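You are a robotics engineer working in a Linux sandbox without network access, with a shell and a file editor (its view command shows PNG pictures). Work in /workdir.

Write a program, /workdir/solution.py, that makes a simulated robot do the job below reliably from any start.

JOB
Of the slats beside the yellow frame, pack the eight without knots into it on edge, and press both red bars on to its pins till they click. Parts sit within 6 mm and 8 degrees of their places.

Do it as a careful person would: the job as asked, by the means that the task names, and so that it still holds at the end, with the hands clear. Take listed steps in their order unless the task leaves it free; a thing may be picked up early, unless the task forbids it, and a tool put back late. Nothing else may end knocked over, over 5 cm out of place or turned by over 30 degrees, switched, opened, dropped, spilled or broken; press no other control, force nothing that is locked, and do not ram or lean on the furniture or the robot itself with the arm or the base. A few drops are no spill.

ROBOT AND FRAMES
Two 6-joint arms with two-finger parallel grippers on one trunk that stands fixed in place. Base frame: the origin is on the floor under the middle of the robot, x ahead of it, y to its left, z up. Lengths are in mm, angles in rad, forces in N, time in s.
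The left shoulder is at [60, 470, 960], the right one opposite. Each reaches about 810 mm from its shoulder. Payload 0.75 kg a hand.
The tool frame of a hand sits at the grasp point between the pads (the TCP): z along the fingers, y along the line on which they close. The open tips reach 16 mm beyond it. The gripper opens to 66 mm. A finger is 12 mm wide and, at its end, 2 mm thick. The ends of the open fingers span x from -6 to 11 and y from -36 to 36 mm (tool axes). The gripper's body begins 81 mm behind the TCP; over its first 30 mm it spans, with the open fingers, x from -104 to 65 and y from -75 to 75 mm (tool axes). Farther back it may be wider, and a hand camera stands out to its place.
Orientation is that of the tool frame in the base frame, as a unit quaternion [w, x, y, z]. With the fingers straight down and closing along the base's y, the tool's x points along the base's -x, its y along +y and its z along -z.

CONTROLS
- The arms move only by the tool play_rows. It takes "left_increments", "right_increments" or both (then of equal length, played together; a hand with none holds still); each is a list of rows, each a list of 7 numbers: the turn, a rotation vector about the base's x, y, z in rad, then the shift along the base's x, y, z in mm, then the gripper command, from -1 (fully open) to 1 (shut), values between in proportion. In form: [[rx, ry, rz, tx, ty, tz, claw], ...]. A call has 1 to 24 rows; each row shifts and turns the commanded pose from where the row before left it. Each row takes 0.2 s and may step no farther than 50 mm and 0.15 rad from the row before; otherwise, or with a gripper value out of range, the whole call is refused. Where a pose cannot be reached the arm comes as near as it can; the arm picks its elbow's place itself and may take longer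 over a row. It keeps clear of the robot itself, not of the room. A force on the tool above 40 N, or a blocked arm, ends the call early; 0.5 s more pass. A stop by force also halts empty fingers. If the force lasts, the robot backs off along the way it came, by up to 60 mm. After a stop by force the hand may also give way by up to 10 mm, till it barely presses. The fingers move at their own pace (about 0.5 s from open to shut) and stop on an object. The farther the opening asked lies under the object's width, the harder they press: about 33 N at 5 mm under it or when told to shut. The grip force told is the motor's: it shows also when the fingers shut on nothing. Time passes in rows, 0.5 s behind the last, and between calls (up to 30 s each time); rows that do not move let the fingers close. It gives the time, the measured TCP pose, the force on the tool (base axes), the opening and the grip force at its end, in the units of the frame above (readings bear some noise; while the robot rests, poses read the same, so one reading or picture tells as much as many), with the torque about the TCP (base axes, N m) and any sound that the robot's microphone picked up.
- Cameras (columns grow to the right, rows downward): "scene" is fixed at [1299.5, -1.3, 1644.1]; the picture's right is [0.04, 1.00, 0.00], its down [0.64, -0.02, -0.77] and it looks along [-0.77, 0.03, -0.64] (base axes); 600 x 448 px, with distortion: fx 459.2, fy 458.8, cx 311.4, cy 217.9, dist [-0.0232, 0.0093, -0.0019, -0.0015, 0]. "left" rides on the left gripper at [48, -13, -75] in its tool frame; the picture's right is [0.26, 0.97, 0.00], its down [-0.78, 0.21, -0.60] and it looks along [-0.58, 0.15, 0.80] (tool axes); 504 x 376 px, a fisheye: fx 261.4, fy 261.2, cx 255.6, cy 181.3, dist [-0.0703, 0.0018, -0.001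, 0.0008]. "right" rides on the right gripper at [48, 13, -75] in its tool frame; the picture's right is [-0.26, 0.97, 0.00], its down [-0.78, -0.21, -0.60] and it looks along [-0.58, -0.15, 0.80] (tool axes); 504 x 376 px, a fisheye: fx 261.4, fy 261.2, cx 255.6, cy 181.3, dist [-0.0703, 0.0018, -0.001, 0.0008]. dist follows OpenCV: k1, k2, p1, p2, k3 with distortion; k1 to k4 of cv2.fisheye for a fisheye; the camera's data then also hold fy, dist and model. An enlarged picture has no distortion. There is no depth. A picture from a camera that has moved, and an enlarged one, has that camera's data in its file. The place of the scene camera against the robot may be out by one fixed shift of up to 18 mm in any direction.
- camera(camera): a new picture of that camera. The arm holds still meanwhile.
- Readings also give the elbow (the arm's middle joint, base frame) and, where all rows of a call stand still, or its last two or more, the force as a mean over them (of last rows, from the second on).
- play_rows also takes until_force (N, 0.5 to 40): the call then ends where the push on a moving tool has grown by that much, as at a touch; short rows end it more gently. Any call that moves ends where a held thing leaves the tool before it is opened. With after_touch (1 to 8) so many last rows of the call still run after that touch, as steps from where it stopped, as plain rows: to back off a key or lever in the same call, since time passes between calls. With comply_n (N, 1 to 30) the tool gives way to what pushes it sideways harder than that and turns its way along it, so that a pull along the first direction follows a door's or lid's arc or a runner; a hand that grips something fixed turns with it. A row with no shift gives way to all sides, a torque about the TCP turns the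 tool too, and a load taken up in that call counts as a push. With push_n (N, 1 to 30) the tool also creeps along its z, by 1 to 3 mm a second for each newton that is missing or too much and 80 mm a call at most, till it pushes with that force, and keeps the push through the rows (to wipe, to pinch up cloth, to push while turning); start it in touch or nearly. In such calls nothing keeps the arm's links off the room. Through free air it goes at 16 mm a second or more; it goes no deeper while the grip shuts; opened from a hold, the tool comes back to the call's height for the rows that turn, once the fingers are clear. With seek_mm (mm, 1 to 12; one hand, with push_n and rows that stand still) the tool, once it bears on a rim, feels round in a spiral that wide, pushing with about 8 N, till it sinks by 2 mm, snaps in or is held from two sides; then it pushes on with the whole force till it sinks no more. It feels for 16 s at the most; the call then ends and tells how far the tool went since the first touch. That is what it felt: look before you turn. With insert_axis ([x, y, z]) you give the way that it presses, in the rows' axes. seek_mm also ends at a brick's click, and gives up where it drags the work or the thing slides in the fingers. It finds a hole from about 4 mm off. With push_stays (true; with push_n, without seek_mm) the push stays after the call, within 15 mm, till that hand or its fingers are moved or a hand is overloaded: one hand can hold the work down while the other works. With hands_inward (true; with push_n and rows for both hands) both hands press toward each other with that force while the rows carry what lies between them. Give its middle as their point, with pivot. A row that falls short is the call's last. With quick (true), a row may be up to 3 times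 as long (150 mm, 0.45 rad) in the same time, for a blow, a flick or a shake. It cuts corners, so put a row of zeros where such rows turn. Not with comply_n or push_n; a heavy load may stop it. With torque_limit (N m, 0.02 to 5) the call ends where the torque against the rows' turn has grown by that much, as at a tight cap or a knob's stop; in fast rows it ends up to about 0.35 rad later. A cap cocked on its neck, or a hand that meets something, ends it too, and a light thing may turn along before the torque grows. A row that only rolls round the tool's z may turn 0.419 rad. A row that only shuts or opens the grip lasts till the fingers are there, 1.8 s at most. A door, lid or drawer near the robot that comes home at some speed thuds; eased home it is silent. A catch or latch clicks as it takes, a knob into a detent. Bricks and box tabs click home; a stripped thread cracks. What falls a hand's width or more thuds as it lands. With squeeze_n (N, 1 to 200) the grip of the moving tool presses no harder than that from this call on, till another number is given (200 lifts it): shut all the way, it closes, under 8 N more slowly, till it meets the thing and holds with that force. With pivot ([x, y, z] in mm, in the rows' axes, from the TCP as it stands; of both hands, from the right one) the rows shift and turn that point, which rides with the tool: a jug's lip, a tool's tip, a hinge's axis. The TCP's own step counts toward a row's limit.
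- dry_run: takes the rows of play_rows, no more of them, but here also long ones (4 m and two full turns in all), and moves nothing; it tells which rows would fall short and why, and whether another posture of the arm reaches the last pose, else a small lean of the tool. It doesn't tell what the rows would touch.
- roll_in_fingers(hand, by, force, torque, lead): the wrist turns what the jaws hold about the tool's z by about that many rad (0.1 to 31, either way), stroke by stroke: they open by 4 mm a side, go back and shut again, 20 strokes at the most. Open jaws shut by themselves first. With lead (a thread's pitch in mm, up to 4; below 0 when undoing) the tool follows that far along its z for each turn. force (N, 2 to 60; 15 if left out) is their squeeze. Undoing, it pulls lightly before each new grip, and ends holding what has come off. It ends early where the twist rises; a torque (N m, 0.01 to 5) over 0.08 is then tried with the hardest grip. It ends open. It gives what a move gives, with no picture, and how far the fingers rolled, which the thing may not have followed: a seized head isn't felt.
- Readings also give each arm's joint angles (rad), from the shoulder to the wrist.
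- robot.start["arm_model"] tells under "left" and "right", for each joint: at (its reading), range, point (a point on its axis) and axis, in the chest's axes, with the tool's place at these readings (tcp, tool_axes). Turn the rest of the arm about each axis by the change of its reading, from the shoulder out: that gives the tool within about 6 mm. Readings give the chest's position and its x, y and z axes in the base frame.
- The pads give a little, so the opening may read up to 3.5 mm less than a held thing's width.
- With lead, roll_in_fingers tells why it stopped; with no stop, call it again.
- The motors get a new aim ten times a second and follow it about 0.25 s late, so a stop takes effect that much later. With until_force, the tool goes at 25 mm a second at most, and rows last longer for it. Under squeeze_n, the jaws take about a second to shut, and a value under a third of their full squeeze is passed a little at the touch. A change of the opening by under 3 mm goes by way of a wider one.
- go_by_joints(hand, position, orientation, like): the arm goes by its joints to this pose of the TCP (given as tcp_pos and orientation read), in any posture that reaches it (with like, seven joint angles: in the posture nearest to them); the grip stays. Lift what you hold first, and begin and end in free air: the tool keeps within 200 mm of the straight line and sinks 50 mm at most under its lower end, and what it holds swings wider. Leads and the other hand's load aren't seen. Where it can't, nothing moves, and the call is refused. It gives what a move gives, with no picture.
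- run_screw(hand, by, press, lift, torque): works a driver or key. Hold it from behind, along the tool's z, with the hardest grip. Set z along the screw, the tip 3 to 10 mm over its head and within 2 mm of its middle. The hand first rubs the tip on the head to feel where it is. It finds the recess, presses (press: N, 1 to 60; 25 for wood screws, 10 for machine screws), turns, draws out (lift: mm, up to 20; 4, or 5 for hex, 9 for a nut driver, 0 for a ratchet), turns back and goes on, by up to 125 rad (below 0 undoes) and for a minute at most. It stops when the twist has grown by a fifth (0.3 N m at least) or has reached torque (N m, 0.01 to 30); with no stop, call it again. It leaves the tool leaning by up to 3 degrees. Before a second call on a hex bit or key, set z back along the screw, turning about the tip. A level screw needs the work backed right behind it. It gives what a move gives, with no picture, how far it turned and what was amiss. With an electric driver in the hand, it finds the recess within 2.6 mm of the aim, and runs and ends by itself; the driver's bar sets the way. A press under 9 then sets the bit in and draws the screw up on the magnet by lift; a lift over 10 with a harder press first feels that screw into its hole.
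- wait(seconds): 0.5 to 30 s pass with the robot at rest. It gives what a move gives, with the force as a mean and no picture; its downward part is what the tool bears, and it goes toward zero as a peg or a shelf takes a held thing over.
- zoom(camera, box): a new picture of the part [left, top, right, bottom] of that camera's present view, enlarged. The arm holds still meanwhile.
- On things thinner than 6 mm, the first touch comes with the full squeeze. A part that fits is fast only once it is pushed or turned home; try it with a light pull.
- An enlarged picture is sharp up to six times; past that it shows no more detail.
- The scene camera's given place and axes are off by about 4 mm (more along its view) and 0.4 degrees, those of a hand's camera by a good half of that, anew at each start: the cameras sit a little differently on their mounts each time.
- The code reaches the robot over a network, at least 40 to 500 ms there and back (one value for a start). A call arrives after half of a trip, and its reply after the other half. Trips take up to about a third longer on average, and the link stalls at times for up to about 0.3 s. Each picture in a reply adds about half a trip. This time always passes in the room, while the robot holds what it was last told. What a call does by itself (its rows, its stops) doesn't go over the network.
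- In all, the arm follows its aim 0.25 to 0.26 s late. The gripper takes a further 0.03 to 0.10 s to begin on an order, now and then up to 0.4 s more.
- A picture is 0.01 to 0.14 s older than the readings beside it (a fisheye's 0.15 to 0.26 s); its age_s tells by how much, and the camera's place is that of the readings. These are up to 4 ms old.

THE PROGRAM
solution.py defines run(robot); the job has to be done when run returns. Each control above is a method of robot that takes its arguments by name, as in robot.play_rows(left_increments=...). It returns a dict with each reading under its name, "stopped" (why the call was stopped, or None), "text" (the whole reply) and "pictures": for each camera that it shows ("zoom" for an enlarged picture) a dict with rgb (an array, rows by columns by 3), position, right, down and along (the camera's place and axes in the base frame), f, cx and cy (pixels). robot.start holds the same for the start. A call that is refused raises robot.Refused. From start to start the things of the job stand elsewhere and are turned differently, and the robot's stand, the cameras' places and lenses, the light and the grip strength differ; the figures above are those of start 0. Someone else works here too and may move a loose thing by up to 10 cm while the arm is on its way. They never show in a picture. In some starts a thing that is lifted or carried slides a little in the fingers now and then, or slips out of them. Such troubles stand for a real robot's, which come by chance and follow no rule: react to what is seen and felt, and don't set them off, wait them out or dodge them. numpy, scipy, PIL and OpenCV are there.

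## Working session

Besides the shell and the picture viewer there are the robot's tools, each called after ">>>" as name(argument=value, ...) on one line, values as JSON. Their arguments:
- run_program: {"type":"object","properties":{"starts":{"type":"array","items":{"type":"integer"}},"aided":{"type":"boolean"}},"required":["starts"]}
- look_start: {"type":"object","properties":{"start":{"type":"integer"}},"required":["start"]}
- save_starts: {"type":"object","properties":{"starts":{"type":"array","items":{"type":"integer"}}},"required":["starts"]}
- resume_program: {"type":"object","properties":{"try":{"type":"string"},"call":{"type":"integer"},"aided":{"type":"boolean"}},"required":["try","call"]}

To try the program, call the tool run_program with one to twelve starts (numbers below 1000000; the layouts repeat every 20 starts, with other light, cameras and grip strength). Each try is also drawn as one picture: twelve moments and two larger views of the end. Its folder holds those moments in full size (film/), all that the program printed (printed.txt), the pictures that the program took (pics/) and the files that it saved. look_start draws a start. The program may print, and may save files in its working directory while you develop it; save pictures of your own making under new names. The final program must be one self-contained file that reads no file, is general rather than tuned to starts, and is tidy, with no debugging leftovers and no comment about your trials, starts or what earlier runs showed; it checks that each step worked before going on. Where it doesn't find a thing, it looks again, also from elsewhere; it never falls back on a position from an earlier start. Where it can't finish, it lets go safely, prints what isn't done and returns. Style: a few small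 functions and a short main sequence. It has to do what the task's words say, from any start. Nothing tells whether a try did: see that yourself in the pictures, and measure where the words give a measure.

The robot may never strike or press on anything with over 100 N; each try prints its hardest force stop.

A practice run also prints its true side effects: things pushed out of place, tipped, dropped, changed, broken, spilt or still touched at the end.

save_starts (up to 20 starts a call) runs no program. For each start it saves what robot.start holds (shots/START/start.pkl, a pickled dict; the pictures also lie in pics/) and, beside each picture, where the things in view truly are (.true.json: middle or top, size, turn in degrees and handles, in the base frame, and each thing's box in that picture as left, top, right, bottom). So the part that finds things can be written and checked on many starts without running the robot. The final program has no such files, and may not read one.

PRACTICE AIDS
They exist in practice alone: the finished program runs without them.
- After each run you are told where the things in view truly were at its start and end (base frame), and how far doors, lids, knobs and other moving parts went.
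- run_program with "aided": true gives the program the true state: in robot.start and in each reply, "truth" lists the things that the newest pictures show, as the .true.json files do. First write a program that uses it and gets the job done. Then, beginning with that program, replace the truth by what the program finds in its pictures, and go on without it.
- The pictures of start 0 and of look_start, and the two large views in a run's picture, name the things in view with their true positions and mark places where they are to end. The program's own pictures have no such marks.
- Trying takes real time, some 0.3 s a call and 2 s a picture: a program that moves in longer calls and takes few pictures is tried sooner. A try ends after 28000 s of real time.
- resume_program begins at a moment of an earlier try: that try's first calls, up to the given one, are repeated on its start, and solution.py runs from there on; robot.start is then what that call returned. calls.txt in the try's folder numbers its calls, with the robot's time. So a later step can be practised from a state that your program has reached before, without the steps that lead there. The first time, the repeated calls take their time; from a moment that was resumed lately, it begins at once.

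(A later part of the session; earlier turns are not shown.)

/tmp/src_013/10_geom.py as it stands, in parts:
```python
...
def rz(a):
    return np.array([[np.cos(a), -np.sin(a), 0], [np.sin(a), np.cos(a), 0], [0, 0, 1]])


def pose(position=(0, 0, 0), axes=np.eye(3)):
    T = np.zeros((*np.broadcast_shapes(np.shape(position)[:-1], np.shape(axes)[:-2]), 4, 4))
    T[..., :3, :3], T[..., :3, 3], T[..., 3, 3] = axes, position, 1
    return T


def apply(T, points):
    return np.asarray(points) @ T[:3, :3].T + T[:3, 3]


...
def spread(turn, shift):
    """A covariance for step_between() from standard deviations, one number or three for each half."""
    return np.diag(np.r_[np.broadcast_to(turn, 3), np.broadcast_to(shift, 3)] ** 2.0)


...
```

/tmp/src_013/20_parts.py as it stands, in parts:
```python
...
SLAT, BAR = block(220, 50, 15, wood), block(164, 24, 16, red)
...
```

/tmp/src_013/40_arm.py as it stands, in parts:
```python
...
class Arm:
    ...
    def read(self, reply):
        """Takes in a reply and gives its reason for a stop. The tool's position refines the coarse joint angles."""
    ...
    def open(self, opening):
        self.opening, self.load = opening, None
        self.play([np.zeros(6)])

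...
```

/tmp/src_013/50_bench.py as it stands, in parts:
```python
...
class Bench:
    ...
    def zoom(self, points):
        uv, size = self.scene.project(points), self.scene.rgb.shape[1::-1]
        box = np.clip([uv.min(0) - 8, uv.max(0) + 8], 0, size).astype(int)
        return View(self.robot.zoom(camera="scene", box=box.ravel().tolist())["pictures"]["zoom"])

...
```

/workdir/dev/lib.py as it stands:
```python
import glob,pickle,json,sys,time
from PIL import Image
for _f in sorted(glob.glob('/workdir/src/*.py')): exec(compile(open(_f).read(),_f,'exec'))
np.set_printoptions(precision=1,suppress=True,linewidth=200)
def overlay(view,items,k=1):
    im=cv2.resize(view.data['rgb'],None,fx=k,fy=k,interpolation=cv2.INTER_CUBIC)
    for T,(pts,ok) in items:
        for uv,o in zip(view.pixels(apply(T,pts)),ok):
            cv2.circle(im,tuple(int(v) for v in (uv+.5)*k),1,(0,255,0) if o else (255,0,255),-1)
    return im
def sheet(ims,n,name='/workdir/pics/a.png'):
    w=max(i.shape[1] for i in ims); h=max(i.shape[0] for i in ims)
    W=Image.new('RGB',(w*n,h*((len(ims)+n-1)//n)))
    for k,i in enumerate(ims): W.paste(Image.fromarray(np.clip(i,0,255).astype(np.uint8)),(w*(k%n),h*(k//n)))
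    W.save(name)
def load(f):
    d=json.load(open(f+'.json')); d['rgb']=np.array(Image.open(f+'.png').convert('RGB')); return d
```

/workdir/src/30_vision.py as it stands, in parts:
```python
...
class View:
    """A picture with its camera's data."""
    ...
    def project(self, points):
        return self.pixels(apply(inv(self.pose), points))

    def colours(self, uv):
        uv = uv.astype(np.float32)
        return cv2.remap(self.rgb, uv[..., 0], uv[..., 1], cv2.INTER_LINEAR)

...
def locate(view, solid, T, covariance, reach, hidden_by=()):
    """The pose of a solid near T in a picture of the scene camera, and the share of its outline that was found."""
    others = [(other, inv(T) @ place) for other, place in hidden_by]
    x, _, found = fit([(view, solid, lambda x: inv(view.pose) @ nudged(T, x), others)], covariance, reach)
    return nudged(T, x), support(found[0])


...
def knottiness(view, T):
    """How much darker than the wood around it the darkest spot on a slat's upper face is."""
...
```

>>> run_program(starts=[7,10,11,12,0,2,6,9], aided=true)

```text
start 7: the program ran to its end; ended at 1621 s after 762 calls; force stops 0; side effects: none; picture: runs/013_start7/film.png
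truly, at the start (base frame, mm): pack frame middle [525.0, 101.0, 840.0], turned -90.0 degrees; clean short slat middle [538.0, 228.0, 807.0], turned -1.0 degrees; clean short slat middle [483.0, 305.0, 807.0], turned 2.0 degrees; clean short slat middle [519.0, 486.0, 807.0], turned 0.0 degrees; clean short slat middle [488.0, 557.0, 807.0], turned -2.0 degrees; clean short slat middle [592.0, -42.0, 807.0], turned -6.0 degrees; clean short slat middle [491.0, -226.0, 807.0], turned 0.0 degrees; clean short slat middle [505.0, -294.0, 807.0], turned 1.0 degrees; clean short slat middle [494.0, -366.0, 807.0], turned 1.0 degrees; keeper bar middle [470.0, 654.0, 808.0], turned -14.0 degrees; keeper bar middle [497.0, -496.0, 808.0], turned -26.0 degrees; knotty short slat middle [503.0, -130.0, 807.0], turned 1.0 degrees; rubber stamp middle [680.0, -260.0, 839.0], turned -82.0 degrees
truly, at the end (base frame, mm): pack frame middle [482.0, 174.0, 840.0], turned -88.0 degrees; clean short slat middle [485.0, 120.0, 841.0], turned -178.0 degrees; clean short slat middle [483.0, 135.0, 841.0], turned -178.0 degrees; clean short slat middle [482.0, 165.0, 841.0], turned 2.0 degrees; clean short slat middle [480.0, 180.0, 841.0], turned -178.0 degrees; clean short slat middle [483.0, 150.0, 841.0], turned 2.0 degrees; clean short slat middle [481.0, 195.0, 841.0], turned 2.0 degrees; clean short slat middle [480.0, 210.0, 841.0], turned 2.0 degrees; clean short slat middle [482.0, 226.0, 841.0], turned 2.0 degrees; keeper bar middle [550.0, 177.0, 875.0], turned -88.0 degrees; keeper bar middle [414.0, 172.0, 875.0], turned 92.0 degrees; knotty short slat middle [503.0, 392.0, 807.0], turned 0.0 degrees; knotty short slat middle [503.0, -130.0, 807.0], turned 1.0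 degrees; rubber stamp middle [680.0, -260.0, 839.0], turned -82.0 degrees; ink pad middle [720.0, -370.0, 808.0], turned -90.0 degrees; sanding block middle [700.0, -485.0, 815.0], turned -6.0 degrees
truly, parts that move: meter on key slides from 0 (shut) to 2 (open) mm: -0 at the start, -0 to -0 on the way, -0 at the end
a part slipped out of the right hand

start 10: the program ran to its end; ended at 1569 s after 737 calls; force stops 0; side effects: none; picture: runs/013_start10/film.png
truly, at the start (base frame, mm): pack frame middle [610.0, 93.0, 840.0], turned -94.0 degrees; clean short slat middle [582.0, 238.0, 807.0], turned -2.0 degrees; clean short slat middle [540.0, 317.0, 807.0], turned 1.0 degrees; clean short slat middle [534.0, 458.0, 807.0], turned 0.0 degrees; clean short slat middle [559.0, 540.0, 807.0], turned -3.0 degrees; clean short slat middle [546.0, -54.0, 807.0], turned -4.0 degrees; clean short slat middle [559.0, -216.0, 807.0], turned 5.0 degrees; clean short slat middle [555.0, -294.0, 807.0], turned 1.0 degrees; clean short slat middle [556.0, -385.0, 807.0], turned -1.0 degrees; keeper bar middle [595.0, 659.0, 808.0], turned -20.0 degrees; keeper bar middle [510.0, -468.0, 808.0], turned -165.0 degrees; knotty short slat middle [553.0, -130.0, 807.0], turned 1.0 degrees; knotty short slat middle [553.0, 392.0, 807.0], turned 0.0 degrees; meter on key middle [728.0, -170.0, 825.0], slid to -0.0 (shut 0.0, open 2.0)
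truly, at the end (base frame, mm): pack frame middle [548.0, 164.0, 840.0], turned -85.0 degrees; clean short slat middle [554.0, 110.0, 841.0], turned -175.0 degrees; clean short slat middle [552.0, 125.0, 841.0], turned -175.0 degrees; clean short slat middle [550.0, 155.0, 841.0], turned 5.0 degrees; clean short slat middle [547.0, 170.0, 841.0], turned -175.0 degrees; clean short slat middle [551.0, 140.0, 841.0], turned 5.0 degrees; clean short slat middle [548.0, 185.0, 841.0], turned 5.0 degrees; clean short slat middle [546.0, 200.0, 841.0], turned 5.0 degrees; clean short slat middle [544.0, 215.0, 841.0], turned 5.0 degrees; keeper bar middle [615.0, 170.0, 875.0], turned -85.0 degrees; keeper bar middle [480.0, 158.0, 875.0], turned -86.0 degrees; knotty short slat middle [553.0, 392.0, 807.0], turned 0.0 degrees; knotty short slat middle [553.0, -130.0, 807.0], turned 1.0 degrees
truly, parts that move: meter on key slides from 0 (shut) to 2 (open) mm: -0 at the start, -0 to -0 on the way, -0 at the end

start 11: the program ran to its end; ended at 1329 s after 654 calls; force stops 0; side effects: clean is still touched; picture: runs/013_start11/film.png
truly, at the start (base frame, mm): pack frame middle [558.0, -13.0, 840.0], turned -90.0 degrees; clean short slat middle [590.0, 135.0, 807.0], turned -1.0 degrees; clean short slat middle [627.0, 218.0, 807.0], turned 2.0 degrees; clean short slat middle [576.0, 358.0, 807.0], turned 1.0 degrees; clean short slat middle [536.0, 449.0, 807.0], turned -1.0 degrees; clean short slat middle [596.0, -150.0, 807.0], turned 3.0 degrees; clean short slat middle [547.0, -317.0, 807.0], turned 4.0 degrees; clean short slat middle [547.0, -395.0, 807.0], turned -3.0 degrees; clean short slat middle [536.0, -471.0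, 807.0], turned 0.0 degrees; keeper bar middle [506.0, 541.0, 808.0], turned -7.0 degrees; keeper bar middle [510.0, -601.0, 808.0], turned 66.0 degrees; knotty short slat middle [553.0, -230.0, 807.0], turned 1.0 degrees; knotty short slat middle [553.0, 292.0, 807.0], turned 0.0 degrees
truly, at the end (base frame, mm): pack frame middle [545.0, -15.0, 840.0], turned -91.0 degrees; clean short slat middle [549.0, 39.0, 841.0], turned 179.0 degrees; clean short slat middle [549.0, 9.0, 841.0], turned 179.0 degrees; clean short slat middle [548.0, -24.0, 841.0], turned 179.0 degrees; clean short slat middle [536.0, 449.0, 807.0], turned -1.0 degrees; clean short slat middle [516.0, -146.0, 807.0], turned 4.0 degrees; clean short slat middle [549.0, 24.0, 841.0], turned -1.0 degrees; clean short slat middle [548.0, -6.0, 841.0], turned -1.0 degrees; clean short slat middle [561.0, 71.0, 931.0], turned -1.0 degrees; keeper bar middle [506.0, 541.0, 808.0], turned -7.0 degrees; keeper bar middle [510.0, -601.0, 808.0], turned 66.0 degrees; knotty short slat middle [553.0, 292.0, 807.0], turned 0.0 degrees; knotty short slat middle [553.0, -230.0, 807.0], turned 1.0 degrees; wood crumb middle [754.0, 306.0, 802.0], turned 63.0 degrees; meter on key middle [728.0, -270.0, 825.0], slid to -0.0 (shut 0.0, open 2.0); wood crumb middle [734.0, 361.0, 802.0], turned -68.0 degrees
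truly, parts that move: meter on key slides from 0 (shut) to 2 (open) mm: -0 at the start, -0 to -0 on the way, -0 at the end
a part is not where it was expected
the right arm does not reach
a slat does not go down into the frame
a slat does not go down into the frame
the right arm does not reach
the right arm does not reach
the right arm does not reach
the right arm does not reach

start 12: the program ran to its end; ended at 1460 s after 717 calls; force stops 0; side effects: none; picture: runs/013_start12/film.png
truly, at the start (base frame, mm): pack frame middle [458.0, -12.0, 840.0], turned 91.0 degrees; clean short slat middle [426.0, 122.0, 807.0], turned 6.0 degrees; clean short slat middle [453.0, 213.0, 807.0], turned -3.0 degrees; clean short slat middle [388.0, 383.0, 807.0], turned 2.0 degrees; clean short slat middle [410.0, 462.0, 807.0], turned -5.0 degrees; clean short slat middle [381.0, -156.0, 807.0], turned -1.0 degrees; clean short slat middle [405.0, -304.0, 807.0], turned -3.0 degrees; clean short slat middle [397.0, -393.0, 807.0], turned 7.0 degrees; clean short slat middle [390.0, -490.0, 807.0], turned -1.0 degrees; keeper bar middle [459.0, 555.0, 808.0], turned -18.0 degrees; keeper bar middle [336.0, -609.0, 808.0], turned -58.0 degrees; knotty short slat middle [403.0, -230.0, 807.0], turned 1.0 degrees; knotty short slat middle [403.0, 292.0, 807.0], turned 0.0 degrees; meter on key middle [578.0, -270.0, 825.0], slid to -0.0 (shut 0.0, open 2.0); rubber stamp middle [580.0, -360.0, 839.0], turned -82.0 degrees; moisture meter middle [610.0, -270.0, 813.0], turned -90.0 degrees
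truly, at the end (base frame, mm): pack frame middle [399.0, -81.0, 840.0], turned 86.0 degrees; clean short slat middle [403.0, -57.0, 841.0], turned -4.0 degrees; clean short slat middle [397.0, -87.0, 841.0], turned -4.0 degrees; clean short slat middle [397.0, -117.0, 841.0], turned -4.0 degrees; clean short slat middle [394.0, -134.0, 841.0], turned -4.0 degrees; clean short slat middle [402.0, -27.0, 841.0], turned -4.0 degrees; clean short slat middle [403.0, -42.0, 841.0], turned -4.0 degrees; clean short slat middle [401.0, -72.0, 841.0], turned -4.0 degrees; clean short slat middle [401.0, -102.0, 841.0], turned -4.0 degrees; keeper bar middle [331.0, -77.0, 875.0], turned -93.0 degrees; keeper bar middle [467.0, -86.0, 875.0], turned -93.0 degrees; knotty short slat middle [403.0, 292.0, 807.0], turned 0.0 degrees; knotty short slat middle [403.0, -230.0, 807.0], turned 1.0 degrees; rubber stamp middle [580.0, -360.0, 839.0], turned -82.0 degrees; meter on key middle [578.0, -270.0, 825.0], slid to -0.0 (shut 0.0, open 2.0); ink pad middle [620.0, -470.0, 808.0], turned -90.0 degrees
truly, parts that move: meter on key slides from 0 (shut) to 2 (open) mm: -0 at the start, -0 to -0 on the way, -0 at the end; gauge plunger slides from 0 (shut) to 40 (open) mm: -0 at the start, -0 to -0 on the way, -0 at the end

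start 0: the program ran to its end; ended at 1654 s after 732 calls; force stops 0; side effects: none; picture: runs/013_start0/film.png
truly, at the start (base frame, mm): pack frame middle [504.0, 97.0, 840.0], turned -95.0 degrees; clean short slat middle [560.0, 239.0, 807.0], turned -2.0 degrees; clean short slat middle [524.0, 321.0, 807.0], turned 1.0 degrees; clean short slat middle [541.0, 464.0, 807.0], turned -4.0 degrees; clean short slat middle [486.0, 554.0, 807.0], turned 1.0 degrees; clean short slat middle [480.0, -57.0, 807.0], turned -3.0 degrees; clean short slat middle [502.0, -218.0, 807.0], turned 4.0 degrees; clean short slat middle [505.0, -294.0, 807.0], turned 1.0 degrees; clean short slat middle [485.0, -380.0, 807.0], turned -10.0 degrees; keeper bar middle [454.0, 647.0, 808.0], turned -18.0 degrees; keeper bar middle [518.0, -496.0, 808.0], turned 10.0 degrees; knotty short slat middle [504.0, 392.0, 807.0], turned 0.0 degrees; knotty short slat middle [503.0, -130.0, 807.0], turned 1.0 degrees; meter on key middle [678.0, -170.0, 825.0], slid to -0.0 (shut 0.0, open 2.0)
truly, at the end (base frame, mm): pack frame middle [475.0, 191.0, 840.0], turned -95.0 degrees; clean short slat middle [472.0, 137.0, 841.0], turned 175.0 degrees; clean short slat middle [471.0, 152.0, 841.0], turned 175.0 degrees; clean short slat middle [474.0, 167.0, 841.0], turned -5.0 degrees; clean short slat middle [476.0, 196.0, 841.0], turned -5.0 degrees; clean short slat middle [476.0, 181.0, 841.0], turned -5.0 degrees; clean short slat middle [478.0, 211.0, 841.0], turned -5.0 degrees; clean short slat middle [479.0, 226.0, 841.0], turned -5.0 degrees; clean short slat middle [479.0, 244.0, 841.0], turned -4.0 degrees; keeper bar middle [542.0, 185.0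, 875.0], turned 85.0 degrees; keeper bar middle [407.0, 197.0, 875.0], turned 85.0 degrees; knotty short slat middle [504.0, 392.0, 807.0], turned 0.0 degrees; knotty short slat middle [503.0, -130.0, 807.0], turned 1.0 degrees; rubber stamp middle [680.0, -260.0, 839.0], turned -82.0 degrees; ink pad middle [720.0, -370.0, 808.0], turned -90.0 degrees; sanding block middle [700.0, -485.0, 815.0], turned -6.0 degrees
truly, parts that move: meter on key slides from 0 (shut) to 2 (open) mm: -0 at the start, -0 to -0 on the way, -0 at the end

start 2: the program ran to its end; ended at 1408 s after 733 calls; force stops 0; side effects: none; picture: runs/013_start2/film.png
truly, at the start (base frame, mm): pack frame middle [446.0, 91.0, 840.0], turned -91.0 degrees; clean short slat middle [488.0, 228.0, 807.0], turned 1.0 degrees; clean short slat middle [391.0, 311.0, 807.0], turned 2.0 degrees; clean short slat middle [388.0, 470.0, 807.0], turned -1.0 degrees; clean short slat middle [418.0, 560.0, 807.0], turned 8.0 degrees; clean short slat middle [432.0, -37.0, 807.0], turned -2.0 degrees; clean short slat middle [407.0, -207.0, 807.0], turned -5.0 degrees; clean short slat middle [393.0, -294.0, 807.0], turned 1.0 degrees; clean short slat middle [384.0, -403.0, 807.0], turned 2.0 degrees; keeper bar middle [391.0, 636.0, 808.0], turned -179.0 degrees; keeper bar middle [416.0, -518.0, 808.0], turned -4.0 degrees; knotty short slat middle [403.0, -130.0, 807.0], turned 1.0 degrees; knotty short slat middle [404.0, 392.0, 807.0], turned 0.0 degrees; meter on key middle [578.0, -170.0, 825.0], slid to -0.0 (shut 0.0, open 2.0); rubber stamp middle [580.0, -260.0, 839.0], turned -82.0 degrees; moisture meter middle [610.0, -170.0, 813.0], turned -90.0 degrees
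truly, at the end (base frame, mm): pack frame middle [446.0, 91.0, 840.0], turned -91.0 degrees; clean short slat middle [446.0, 37.0, 841.0], turned 179.0 degrees; clean short slat middle [445.0, 67.0, 841.0], turned -1.0 degrees; clean short slat middle [445.0, 97.0, 841.0], turned -1.0 degrees; clean short slat middle [447.0, 127.0, 841.0], turned -1.0 degrees; clean short slat middle [446.0, 52.0, 841.0], turned 179.0 degrees; clean short slat middle [446.0, 82.0, 841.0], turned -1.0 degrees; clean short slat middle [447.0, 112.0, 841.0], turned -1.0 degrees; clean short slat middle [448.0, 142.0, 841.0], turned -1.0 degrees; keeper bar middle [514.0, 90.0, 875.0], turned -91.0 degrees; keeper bar middle [378.0, 92.0, 875.0], turned -91.0 degrees; knotty short slat middle [404.0, 392.0, 807.0], turned 0.0 degrees; rubber stamp middle [580.0, -260.0, 839.0], turned -82.0 degrees; knotty short slat middle [403.0, -130.0, 807.0], turned 1.0 degrees; ink pad middle [620.0, -370.0, 808.0], turned -90.0 degrees; sanding block middle [600.0, -485.0, 815.0], turned -6.0 degrees
truly, parts that move: meter on key slides from 0 (shut) to 2 (open) mm: -0 at the start, -0 to -0 on the way, -0 at the end
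a part is not where it was expected

start 6: the program ran to its end; ended at 1516 s after 762 calls; force stops 0; side effects: none; picture: runs/013_start6/film.png
truly, at the start (base frame, mm): pack frame middle [545.0, 90.0, 840.0], turned -100.0 degrees; clean short slat middle [505.0, 228.0, 807.0], turned 0.0 degrees; clean short slat middle [479.0, 321.0, 807.0], turned -1.0 degrees; clean short slat middle [524.0, 471.0, 807.0], turned 8.0 degrees; clean short slat middle [526.0, 558.0, 807.0], turned 0.0 degrees; clean short slat middle [530.0, -58.0, 807.0], turned -2.0 degrees; clean short slat middle [485.0, -206.0, 807.0], turned 3.0 degrees; clean short slat middle [507.0, -282.0, 807.0], turned -2.0 degrees; clean short slat middle [519.0, -378.0, 807.0], turned -5.0 degrees; keeper bar middle [489.0, 645.0, 808.0], turned 0.0 degrees; keeper bar middle [470.0, -475.0, 808.0], turned 24.0 degrees; knotty short slat middle [503.0, -130.0, 807.0], turned 1.0 degrees; knotty short slat middle [503.0, 392.0, 807.0], turned 0.0 degrees; rubber stamp middle [680.0, -260.0, 839.0], turned -82.0 degrees; moisture meter middle [710.0, -170.0, 813.0], turned -90.0 degrees
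truly, at the end (base frame, mm): pack frame middle [481.0, 185.0, 840.0], turned -93.0 degrees; clean short slat middle [477.0, 131.0, 841.0], turned 177.0 degrees; clean short slat middle [480.0, 146.0, 841.0], turned -3.0 degrees; clean short slat middle [481.0, 161.0, 841.0], turned -3.0 degrees; clean short slat middle [482.0, 191.0, 841.0], turned -3.0 degrees; clean short slat middle [480.0, 176.0, 841.0], turned -3.0 degrees; clean short slat middle [483.0, 206.0, 841.0], turned -3.0 degrees; clean short slat middle [482.0, 221.0, 841.0], turned -3.0 degrees; clean short slat middle [484.0, 239.0, 841.0], turned -3.0 degrees; keeper bar middle [549.0, 182.0, 875.0], turned -93.0 degrees; keeper bar middle [413.0, 189.0, 875.0], turned -93.0 degrees; knotty short slat middle [503.0, 392.0, 807.0], turned 0.0 degrees; knotty short slat middle [503.0, -130.0, 807.0], turned 1.0 degrees; rubber stamp middle [680.0, -260.0, 839.0], turned -82.0 degrees; ink pad middle [720.0, -370.0, 808.0], turned -90.0 degrees; sanding block middle [700.0, -485.0, 815.0], turned -6.0 degrees
truly, parts that move: meter on key slides from 0 (shut) to 2 (open) mm: -0 at the start, -0 to -0 on the way, -0 at the end
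a part is not where it was expected
a part slipped out of the right hand

start 9: the program ran to its end; ended at 1606 s after 701 calls; force stops 0; side effects: none; picture: runs/013_start9/film.png
truly, at the start (base frame, mm): pack frame middle [462.0, 82.0, 840.0], turned -93.0 degrees; clean short slat middle [480.0, 213.0, 807.0], turned 1.0 degrees; clean short slat middle [457.0, 305.0, 807.0], turned 171.0 degrees; clean short slat middle [465.0, 477.0, 807.0], turned 6.0 degrees; clean short slat middle [468.0, 557.0, 807.0], turned 2.0 degrees; clean short slat middle [472.0, -56.0, 807.0], turned -3.0 degrees; clean short slat middle [443.0, -209.0, 807.0], turned -4.0 degrees; clean short slat middle [467.0, -290.0, 807.0], turned 0.0 degrees; clean short slat middle [433.0, -368.0, 807.0], turned -3.0 degrees; keeper bar middle [422.0, 641.0, 808.0], turned 161.0 degrees; keeper bar middle [433.0, -495.0, 808.0], turned 42.0 degrees; knotty short slat middle [453.0, -130.0, 807.0], turned 1.0 degrees; knotty short slat middle [453.0, 392.0, 807.0], turned 0.0 degrees; meter on key middle [628.0, -170.0, 825.0], slid to -0.0 (shut 0.0, open 2.0); rubber stamp middle [630.0, -260.0, 839.0], turned -82.0 degrees; moisture meter middle [660.0, -170.0, 813.0], turned -90.0 degrees
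truly, at the end (base frame, mm): pack frame middle [463.0, 80.0, 840.0], turned -93.0 degrees; clean short slat middle [462.0, 26.0, 841.0], turned -3.0 degrees; clean short slat middle [462.0, 56.0, 841.0], turned 177.0 degrees; clean short slat middle [465.0, 86.0, 841.0], turned -3.0 degrees; clean short slat middle [465.0, 116.0, 841.0], turned -3.0 degrees; clean short slat middle [463.0, 41.0, 841.0], turned -3.0 degrees; clean short slat middle [464.0, 71.0, 841.0], turned -3.0 degrees; clean short slat middle [466.0, 101.0, 841.0], turned -3.0 degrees; clean short slat middle [466.0, 133.0, 841.0], turned -3.0 degrees; keeper bar middle [531.0, 77.0, 875.0], turned -93.0 degrees; keeper bar middle [395.0, 84.0, 875.0], turned 87.0 degrees; knotty short slat middle [453.0, 392.0, 807.0], turned 0.0 degrees; knotty short slat middle [453.0, -130.0, 807.0], turned 1.0 degrees; rubber stamp middle [630.0, -260.0, 839.0], turned -82.0 degrees; ink pad middle [670.0, -370.0, 808.0], turned -90.0 degrees; sanding block middle [650.0, -485.0, 815.0], turned -6.0 degrees
truly, parts that move: meter on key slides from 0 (shut) to 2 (open) mm: -0 at the start, -0 to -0 on the way, -0 at the end
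```

View /workdir/runs/013_start6/film.png

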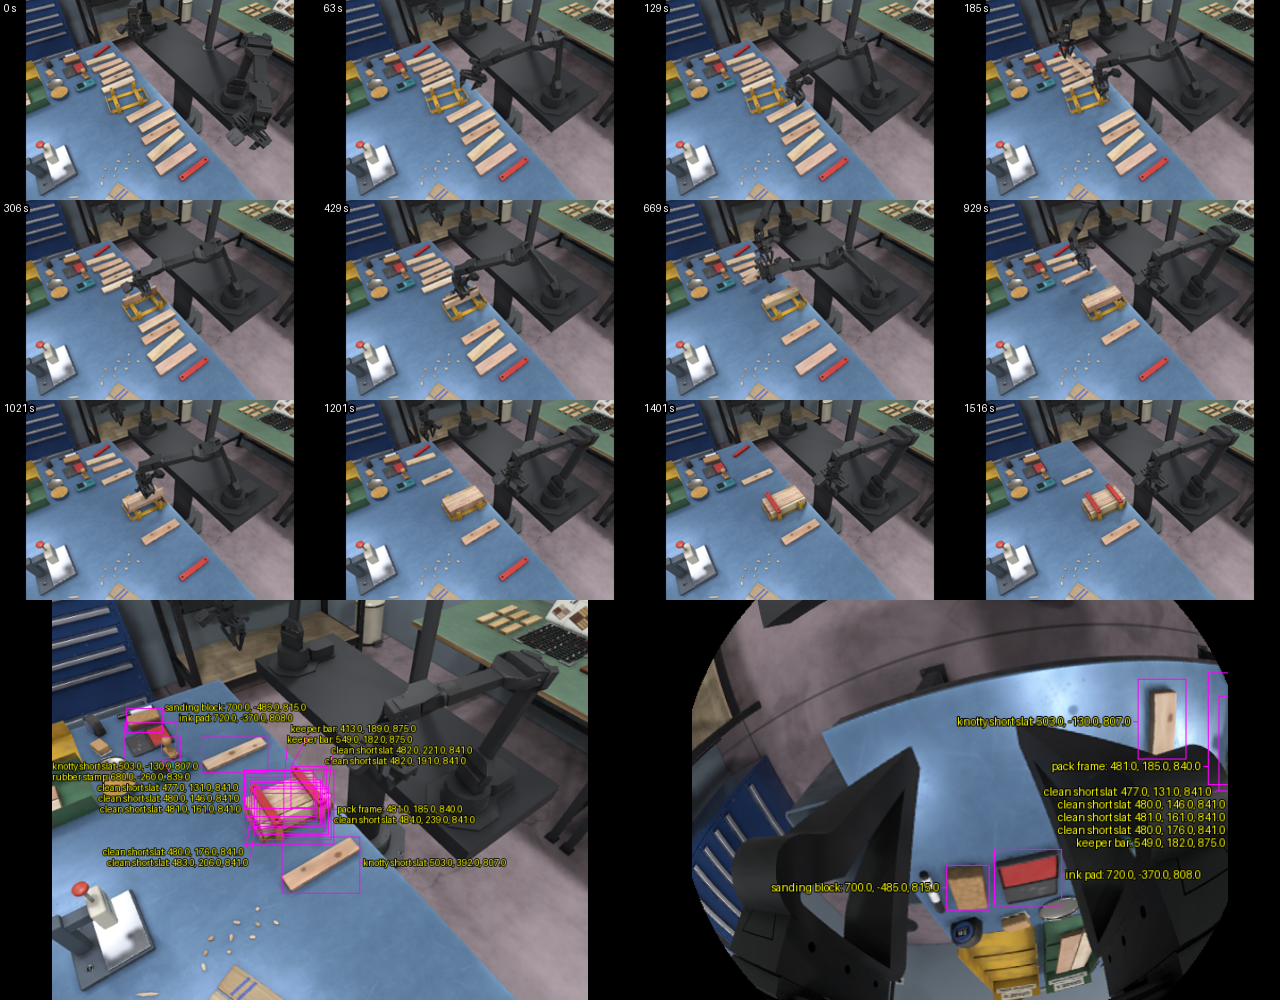

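```bash
cd /workdir; grep -n "==\|TROUBLE\|survey\|odd\|REPLY" runs/013_start11/log.txt | cut -c1-200
```

```text
1:  14   14.1 survey [8, 2, 2] [551.4  -9.  809.7] -0.3
8:  37  113.8 == pack 0
9:  37  113.8 == pick 0 right
13:  44  129.8 TROUBLE pick a part is not where it was expected
16:  63  151.5 survey [7, 3, 2] [551.5  -8.9 809.7] -0.3
17:  63  151.5 == pack 0
18:  63  151.5 == pick 0 left
27:  77  211.2 == draw_frame_near 0
35:  96  253.4 == draw_frame_near 0
43: 114  292.1 == hand_over 0 left right
51: 137  341.8 TROUBLE pack the right arm does not reach ('r', array([546.2,  68.6, 973.6]))
52: 138  341.8    odd cle[560.0, 69.0, 948.0]/-153.0/84
54: 148  353.2    odd cle[557.0, 68.0, 940.0]/-153.0/85
55: 148  353.2 survey [6, 3, 2] [533.  -25.9 809.8] 2.7
56: 148  353.2 == pack 0
100: 197  451.7 == pack 1
101: 197  451.7 == pick 1 right
110: 210  474.0 == hand_over 1 right left
118: 231  516.8 == hand_over 1 left right
153: 277  619.1 == pack 2
154: 277  619.1 == pick 2 left
163: 291  642.2 == hand_over 2 left right
184: 333  714.3 TROUBLE pack a slat does not go down into the frame ('r', array([527.7, -12.2, 875. ]))
185: 334  714.3    odd cle[542.0, -16.0, 848.0]/-179.0/90
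187: 344  729.0    odd cle[563.0, 75.0, 942.0]/-157.0/85
188: 344  729.0 survey [4, 3, 2] [534.2 -21.7 809.7] 1.6
189: 344  729.0 == pack 2
217: 378  801.1 == pack 3
218: 378  801.1 == pick 3 right
227: 392  824.9 == hand_over 3 right left
235: 411  866.8 == hand_over 3 left right
270: 464  978.6 == pack 4
271: 464  978.6 == pick 4 left
280: 477 1000.9 == hand_over 4 left right
301: 519 1070.7 TROUBLE pack a slat does not go down into the frame ('r', array([528.5, -29.9, 880. ]))
302: 520 1070.7    odd cle[543.0, -33.0, 856.0]/180.0/89 cle[546.0, -11.0, 841.0]/0.0/87
304: 530 1085.4    odd cle[564.0, 61.0, 937.0]/-171.0/72
305: 530 1085.4 survey [2, 3, 2] [536.8 -14.9 809.6] 0.0
306: 530 1085.4 == pack 4
334: 568 1163.7 == pack 5
335: 568 1163.7 == pick 5 right
344: 584 1187.5 == hand_over 5 right left
352: 600 1227.9 == hand_over 5 left right
360: 620 1269.3 TROUBLE pack the right arm does not reach ('r', array([551.3,  56.3, 959.1]))
361: 621 1269.3    odd cle[561.0, 73.0, 939.0]/-1.0/31
363: 631 1280.7    odd cle[561.0, 70.0, 931.0]/-1.0/32
364: 631 1280.7 survey [1, 3, 2] [538.7 -10.9 809.6] -0.6
365: 631 1280.7 == pack 5
366: 631 1280.7 TROUBLE pack the right arm does not reach ('r', array([552.2,  52.8, 952.5]))
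367: 632 1280.7    odd cle[561.0, 70.0, 931.0]/-1.0/32
369: 642 1300.3    odd cle[561.0, 71.0, 931.0]/-1.0/32
370: 642 1300.3 survey [1, 3, 2] [538.8 -10.9 809.6] -0.6
371: 642 1300.3 == pack 5
372: 642 1300.3 TROUBLE pack the right arm does not reach ('r', array([551.4,  53.8, 951.9]))
373: 643 1300.3    odd cle[561.0, 71.0, 931.0]/-1.0/32
375: 653 1320.0    odd cle[561.0, 71.0, 931.0]/-1.0/32
376: 653 1320.0 survey [1, 3, 2] [538.8 -10.8 809.7] -0.6
377: 653 1320.0 == pack 5
378: 653 1320.0 TROUBLE pack the right arm does not reach ('r', array([551.7,  53.8, 951.3]))
379: 654 1320.0    odd cle[561.0, 71.0, 931.0]/-1.0/32
```

```bash
cd /workdir && sed -n 1,56p runs/013_start11/log.txt | cut -c1-230; ls runs/013_start11/pics | sed -n 25,60p | tr '\n' ' '
```

```text
  14   14.1 survey [8, 2, 2] [551.4  -9.  809.7] -0.3
  18   57.6 look001 calibrate l 367/398 497/521 ends 124/128 cam [ 1.4  3.3 -0.9 -1.2 12.7 10.3] frame[-0.   0.   0.  -0.1 -0.  -0.1]
  21   65.0 look002 calibrate l 519/570 497/522 ends 164/171 cam [-0.1  0.  -0.   3.2  0.3 -0.7] frame[-0.  0.  0. -0. -0. -0.]
  24   71.3 look003 calibrate l 470/486 480/506 ends 117/121 cam [ 0.2  0.2 -0.   0.5  1.3  0.1] frame[-0.   0.  -0.  -0.1 -0.1 -0.1]
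  29   89.0 look004 calibrate r 354/386 494/522 ends 120/123 cam [-1.7  0.   1.7 -6.1  2.1 13.9] frame[ 0.  0. -0. -0. -0. -0.]
  32   96.0 look005 calibrate r 504/579 496/522 ends 162/172 cam [-0.4  0.4  0.2 -0.6 -4.4 -1.3] frame[ 0.  -0.  -0.   0.   0.1  0.1]
  35  102.3 look006 calibrate r 447/479 497/522 ends 129/132 cam [-0.2  0.1 -0.1  1.3  0.8  0.3] frame[ 0.   0.   0.  -0.  -0.1 -0. ]
  37  113.8 == pack 0
  37  113.8 == pick 0 right
  41  126.7 look007 pick r 118/121 99/140 ends 55/57 cam [ 0.1 -0.1  0.2  0.4  0.8  1. ] slat[ 0.   0.  -0.1 -0.3  0.2 -0.6]
  42  129.8   move r [ 0.3 -0.2 -0.  -0.2  1.4  1.5] F [0.9 1.  2.8] w 59.1
  44  129.8 look008 pick r 95/110 37/132 ends 4/49 cam [ 0.1 -0.3 -0.3 -1.1 -9.4  0.4] slat[0. 0. 0. 0. 0. 0.]
  44  129.8 TROUBLE pick a part is not where it was expected
  46  132.1   open l 66.0 [-0.  -0.2  0.2 -1.9  0.9 -0. ]
  48  135.0   open r 65.1 [-0.4 -0.   0.1  0.2 -1.6 -2.3]
  63  151.5 survey [7, 3, 2] [551.5  -8.9 809.7] -0.3
  63  151.5 == pack 0
  63  151.5 == pick 0 left
  67  199.2 look009 pick l 106/107 104/154 ends 52/57 cam [-0.1  0.1  0.5 -0.1  0.5 -0.2] slat[ 0.1 -0.  -0.4 -0.2  0.1 -0.4]
  68  202.2   move l [-0.3 -0.1  0.1  0.8  0.9  1.6] F [ 0.8 -1.8  4. ] w 59.0
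  70  202.2 look010 pick l 71/74 100/144 ends 44/52 cam [-0.1 -0.1  0.1  0.5  0.5  1.2] slat[ 0.   0.  -0.1 -0.2 -0.2 -0.3]
  72  205.7   settle l 2 [-0.1 -0.3 -0.   1.  -0.4  0.7]
  73  207.5   move l [-0.1 -0.2  0.1  0.3  0.1  1.2] F [ 0.3 -1.4  3.3] w 59.0
  75  207.5 look011 pick l 58/65 89/130 ends 36/42 cam [-0.  -0.   0.   0.6  0.2  0.4] slat[ 0.   0.  -0.  -0.1 -0.1 -0.2]
  76  209.4   shut l 49.3 33.0 [ 0.   0.   0.  -0.2  0.  -0.4]
  77  211.2   move l [-0.1  0.2  0.  -1.1  0.6 -0.7] F [ 0.  -1.2 -5.6] w 49.3
  77  211.2 == draw_frame_near 0
  81  221.5 look012 draw_frame_near r 429/473 462/489 ends 78/80 cam [-0.  -0.1 -0.2 -0.8  0.2 -0.2] frame[-0.   0.   0.  -0.1  0.1  0.1]
  83  227.2   settle r 2 [ 0.3  0.1 -0.5  0.5 -0.6 -1.8]
  84  228.4   shut r 15.8 33.4 [-0.2 -0.2  0.2  0.3  0.   0. ]
  89  235.8   settle r 5 [ 0.1  0.1 -0.5  3.1 -3.6 -1.2]
  91  238.5   open r 35.6 [ 0.4  0.1 -1.2  0.1 -0.3  0.2]
  92  241.2   move r [-0.   0.  -0.1 -0.7 -0.8 -0.7] F [ 0.5  0.7 -5.1] w 35.6
  94  241.2 look013 draw_frame_near r 370/400 411/432 ends 68/69 cam [-0.1 -0.1  6.7 -0.7  6.  -0.3] frame[  0.    0.1  -6.7  12.4 -10.2   0.1]
  96  253.4 == draw_frame_near 0
 100  263.7 look014 draw_frame_near r 371/426 465/490 ends 81/82 cam [-0.1 -0.  -0.1  0.4  0.   0.3] frame[ 0.   0.  -0.  -0.1 -0.1 -0.1]
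 101  268.2   settle r 1 [-0.2  0.1 -0.1 -1.   0.2 -1.1]
 102  269.5   shut r 15.7 33.0 [-0.   0.  -0.  -0.  -0.2 -0.5]
 107  275.6   settle r 5 [-0.1 -0.4 -1.2  5.4 -4.6 -1. ]
 109  278.0   open r 36.0 [ 0.1 -0.1 -0.   0.3  0.3  0.1]
 110  280.6   move r [ 0.3 -0.2  0.  -0.4  0.   1.2] F [ 0.6  1.9 -5.8] w 36.0
 112  280.6 look015 draw_frame_near r 373/414 430/446 ends 70/71 cam [-0.  -0.   1.7 -6.4  6.1 -0.3] frame[ 0.   0.  -1.7  9.1 -6.6  0.1]
 114  292.1 == hand_over 0 left right
 123  318.2 look016 hand_over r 132/138 44/46 80/104 ends 54/65 cam [ 0.3 -0.7 -0.3 -0.4  1.7  0.7] slat[ 0.1 -0.6 -0.  -0.9  0.1  0.5]
 125  323.1   settle r 2 [ 0.1  0.4 -0.3  0.1  0.8 -1.4]
 127  323.1 look017 hand_over r 136/137 61/83 ends 38/42 cam [-0.   0.   0.  -0.3  0.4  0.2] slat[ 0.  -0.  -0.  -0.2  0.  -0.2]
 132  330.1   settle r 5 [-0.1 -0.1 -0.3  0.8  0.   0.4]
 133  331.3   shut r 14.2 32.8 [-0.1  0.1  0.   0.  -0.2  1.5]
 134  332.4   open l 65.3 [-0.5  0.6  0.3  1.   0.5 -2.7]
 135  335.2   move l [ 0.2 -0.2 -0.   0.1  0.1  0.8] F [11.8 -3.1 -4. ] w 65.3
 137  341.8 TROUBLE pack the right arm does not reach ('r', array([546.2,  68.6, 973.6]))
 138  341.8    odd cle[560.0, 69.0, 948.0]/-153.0/84
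 139  342.8   open l 65.3 [-0.  -0.  -0.  -0.2  0.  -0.1]
 148  353.2    odd cle[557.0, 68.0, 940.0]/-153.0/85
 148  353.2 survey [6, 3, 2] [533.  -25.9 809.8] 2.7
 148  353.2 == pack 0
021_left.json 021_left.png 022_zoom.json 022_zoom.png 025_left.json 025_left.png 026_zoom.json 026_zoom.png 029_left.json 029_left.png 030_zoom.json 030_zoom.png 036_right.json 036_right.png 037_zoom.json 037_zoom.png 040_right.json 040_right.png 041_zoom.json 041_zoom.png 044_right.json 044_right.png 045_zoom.json 045_zoom.png 052_right.json 052_right.png 053_zoom.json 053_zoom.png 056_right.json 056_right.png 057_zoom.json 057_zoom.png 058_scene.json 058_scene.png 070_scene.json 070_scene.png 
```

```bash
cd /workdir && ls runs/013_start11/pics | grep png | sed -n 26,42p | tr '\n' ' '; cat > /tmp/t.py <<'E'
exec(open('dev/lib.py').read())
fs=[f for f in sorted(glob.glob('runs/013_start11/pics/*zoom.png')) if 70<int(f.split('/')[-1][:3])<82]
print(fs)
vs=[View(load(f[:-4])) for f in fs]
ims=[]
T=pose([511,-142,817],rz(.07))
view = min(vs[1:], key=lambda view: norm(view.project(T[:3, 3]) / view.rgb.shape[1::-1] - 0.5))
T,sh=locate(view,SLAT,T,spread([0.002, 0.002, 0.05], [5, 5, 1]), 10)
print(T[:3,3],sh,knottiness(view,T))
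grid = np.dstack([*np.meshgrid(np.arange(-104, 105), np.arange(-19, 20)), np.full((39, 209), 7.5)])
rgb = view.colours(view.project(apply(T, grid)))
sheet([view.data['rgb'],cv2.resize(rgb,None,fx=3,fy=3)],2)
E
python /tmp/t.py
```

```text
053_zoom.png 056_right.png 057_zoom.png 058_scene.png 070_scene.png 071_zoom.png 073_zoom.png 074_zoom.png 075_zoom.png 076_zoom.png 077_zoom.png 078_zoom.png 079_scene.png 083_left.png 084_zoom.png 086_left.png 087_zoom.png ['runs/013_start11/pics/071_zoom.png', 'runs/013_start11/pics/073_zoom.png', 'runs/013_start11/pics/074_zoom.png', 'runs/013_start11/pics/075_zoom.png', 'runs/013_start11/pics/076_zoom.png', 'runs/013_start11/pics/077_zoom.png', 'runs/013_start11/pics/078_zoom.png']
[ 509.4 -142.2  816.9] 0.85625 0.23636484
```

View /workdir/pics/a.png

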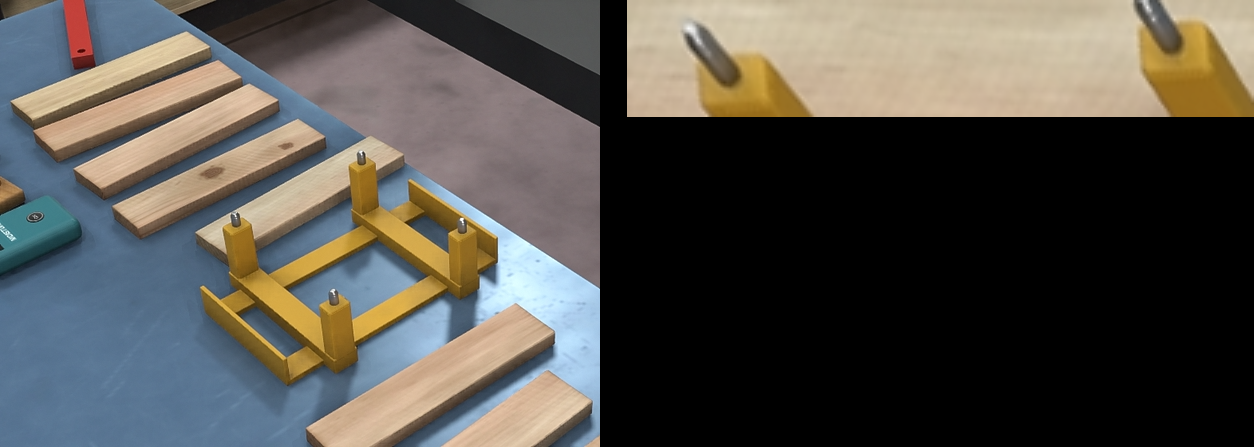

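```bash
cd /workdir && for s in 7 6 2; do echo "--- $s"; grep -B6 -A6 "TROUBLE" runs/013_start$s/log.txt | cut -c1-200; done; cat dev/stats.py
```

```text
--- 7
 463 1006.2 look068 pick r 62/65 109/149 ends 43/48 cam [-0.1 -0.  -0.1 -0.1  0.3  1.1] slat[ 0.1 -0.   0.1 -0.3 -0.4 -0.3]
 468 1013.4   settle r 5 [0.1 0.  0.2 0.9 0.5 2.2]
 469 1015.5   move r [ 0.1 -0.3  0.1  0.8  0.8 -0.3] F [1.7 1.  3.3] w 59.0
 471 1015.5 look069 pick r 62/64 86/127 ends 34/41 cam [-0.1 -0.1  0.   0.3  0.3  0.8] slat[ 0.1 -0.  -0.1 -0.4 -0.  -0.2]
 472 1017.9   shut r 49.0 33.4 [ 0.  -0.  -0.   0.  -0.4 -0.5]
 473 1020.3 REPLY play_rows ['stopped in row 6 (right hand): the held thing left the tool; the commanded pose ']
 473 1020.3 TROUBLE pick a part slipped out of the right hand
 475 1021.5   open l 66.0 [ 0.1  0.1  0.2 -2.1  1.  -0.1]
 477 1024.8   open r 19.9 [ 0.  -0.  -0.   0.2  0.1  0.1]
 492 1040.3 survey [3, 2, 2] [479.8 176.6 812.9] 1.9
 492 1040.3 == pack 5
 492 1040.3 == pick 5 right
 496 1079.1 look070 pick r 65/89 108/162 ends 43/57 cam [-0.1  0.   0.3 -0.1 -0.5 -0.1] slat[ 0.1 -0.  -0.4  0.1  0.1 -0.3]
--- 6
 453  919.4   move r [ 0.2 -0.1 -0.1 -0.2 -0.2  0.3] F [0.3 1.  3.1] w 59.1
 455  919.4 look069 pick r 80/82 86/135 ends 46/51 cam [-0.  -0.   0.   0.5  0.1 -0.3] slat[ 0.   0.   0.  -0.1 -0.1 -0.1]
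 456  921.7   shut r 49.2 33.4 [-0.   0.1 -0.  -0.1 -0.1 -0.4]
 457  923.5   move r [-0.  -0.1  0.1 -0.5 -0.5 -0.4] F [ 1.1  1.  -6.4] w 49.2
 457  923.5 == hand_over 5 right left
 463  938.9 look070 hand_over l 130/136 60/66 43/124 ends 38/70 cam [-2.4 -3.4  0.3 -5.5  5.   3.7] slat[0. 0. 0. 0. 0. 0.]
 463  938.9 TROUBLE hand_over a part is not where it was expected ('r', array([463.9, -41.5, 934.3]))
 464  938.9    odd cle[514.0, -24.0, 911.0]/5.0/41
 465  942.2   open l 41.1 [-0.   0.2  0.1 -0.2  0.  -1.2]
 475  960.5    odd cle[484.0, -208.0, 902.0]/3.0/4
 475  960.5 survey [2, 2, 2] [484.4 181.8 810.7] -2.9
 475  960.5 == pack 5
 475  960.5 == hand_over 5 right left
--
 686 1376.5   move r [ 0.1  0.1 -0.3 -0.3  0.9  0.1] F [-0.5 -0.2  2.3] w 33.0
 688 1376.5 look104 pick r 90/92 107/107 ends 29/31 cam [ 0.  -0.  -0.  -0.8  0.4  0.6] bar[ 0.   0.  -0.1 -0.1 -0.2 -0. ]
 689 1378.6   settle r 1 [ 0.2 -0.1  0.  -0.1  0.7  0.1]
 690 1380.4   move r [ 0.3 -0.1  0.2  0.5  0.4  0.4] F [-0.6 -0.2  2.7] w 33.0
 692 1380.4 look105 pick r 81/82 92/92 ends 30/31 cam [ 0.2 -0.  -0.  -0.5 -0.2  0.1] bar[ 0.   0.  -0.   0.  -0.1 -0. ]
 693 1382.0   shut r 23.1 33.3 [-0.5 -0.2 -0.3  0.2 -0.4 -0.4]
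 694 1383.8 TROUBLE pick a part slipped out of the right hand
 695 1383.8    odd kee[549.0, 182.0, 875.0]/-93.0/0
 696 1384.8 REPLY play_rows ['stopped in row 1 (right hand): the held thing left the tool; the commanded pose ']
 696 1384.8   open l 46.0 [ 0.1 -0.1 -0.1 -1.   0.7 -0.2]
 698 1387.7   open r 19.7 [ 0.  -0.1 -0.   0.2 -0.1  0.1]
 713 1400.7    odd kee[549.0, 182.0, 875.0]/-93.0/0
 713 1400.7 survey [0, 2, 1] [484.5 181.  810.5] -3.0
--- 2
 280  561.9 look040 close_up l 103/107 72/73 283/301 300/336 53/55 104/145 ends 26/29 99/104 21/27 cam [-0.8  0.   0.1 -1.3 -1.4 -1.9] slat[ 0.6  0.  -0.   1.  -0.5  0.8] frame[ 0.  0.  0. -0. -0. -0.
 280  561.9      in frame [  0.1 -25.   40.8] [ 0.6  0.  -0. ]
 280  561.9      truth [  0.9 -54.   41. ]0/90 [  0.7 -39.   41. ]0/90 [ -0.6 -24.   41. ]0/90
 282  570.7 == pack 3
 282  570.7 == pick 3 right
 286  581.9 look041 pick r 69/84 92/145 ends 4/47 cam [ 0.3  0.2  0.4 -0.7  5.7  1. ] slat[0. 0. 0. 0. 0. 0.]
 286  581.9 TROUBLE pick a part is not where it was expected
 288  584.1   open l 66.1 [ 0.1  0.1 -0.  -1.3  0.6 -0.3]
 290  587.0   open r 65.3 [-0.1  0.1 -0.  -0.5 -0.5 -0.9]
 305  602.0 survey [5, 2, 2] [447.3  84.9 803.6] -0.8
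 305  602.0 == pack 3
 305  602.0 == pick 3 right
 308  640.6 look042 pick r 104/105 128/130 ends 54/57 cam [-0.2 -0.1  0.2  0.3 -1.6  0.3] slat[ 0.  -0.1 -0.   0.3  0.1 -0.2]
import re,sys,glob,numpy as np
np.set_printoptions(precision=1,suppress=True,linewidth=200)
num=lambda s:np.array(list(map(float,s.split())))
for f in sorted(glob.glob(f'runs/{sys.argv[1]}_*/log.txt')):
    L=open(f).read().split('\n'); R={}
    for i,l in enumerate(L):
        if 'in frame' in l and 'truth' in L[i+1] and 'TROUBLE' not in L[i+2]:
            e=num(re.search(r'\[([^]]*)\]',l)[1]); ts=[num(x) for x in re.findall(r'\[([^]]*)\]',L[i+1])]
            if not ts: continue
            t=min(ts,key=lambda t:np.linalg.norm(t-e)); k='bar' if ' clip ' in L[i-1] else 'slat'
            k+=('far' if e[0]>0 else 'near') if k=='bar' else ''
            k+='_held' if e[2]>(80 if 'bar' in k else 50) else '_down'
            R.setdefault(k,[]).append(np.r_[e-t,t[0]])
    print(f[5:-8],*[f'{k}{np.mean(v,0)[:3]}±{np.std(v,0)[0]:.1f}' for k,v in sorted(R.items()) if k not in('barfar_down','barnear_down')],'x',np.round([min(v[3] for v in R['slat_down']),max(v[3] for v in R['slat_down'])]))
```

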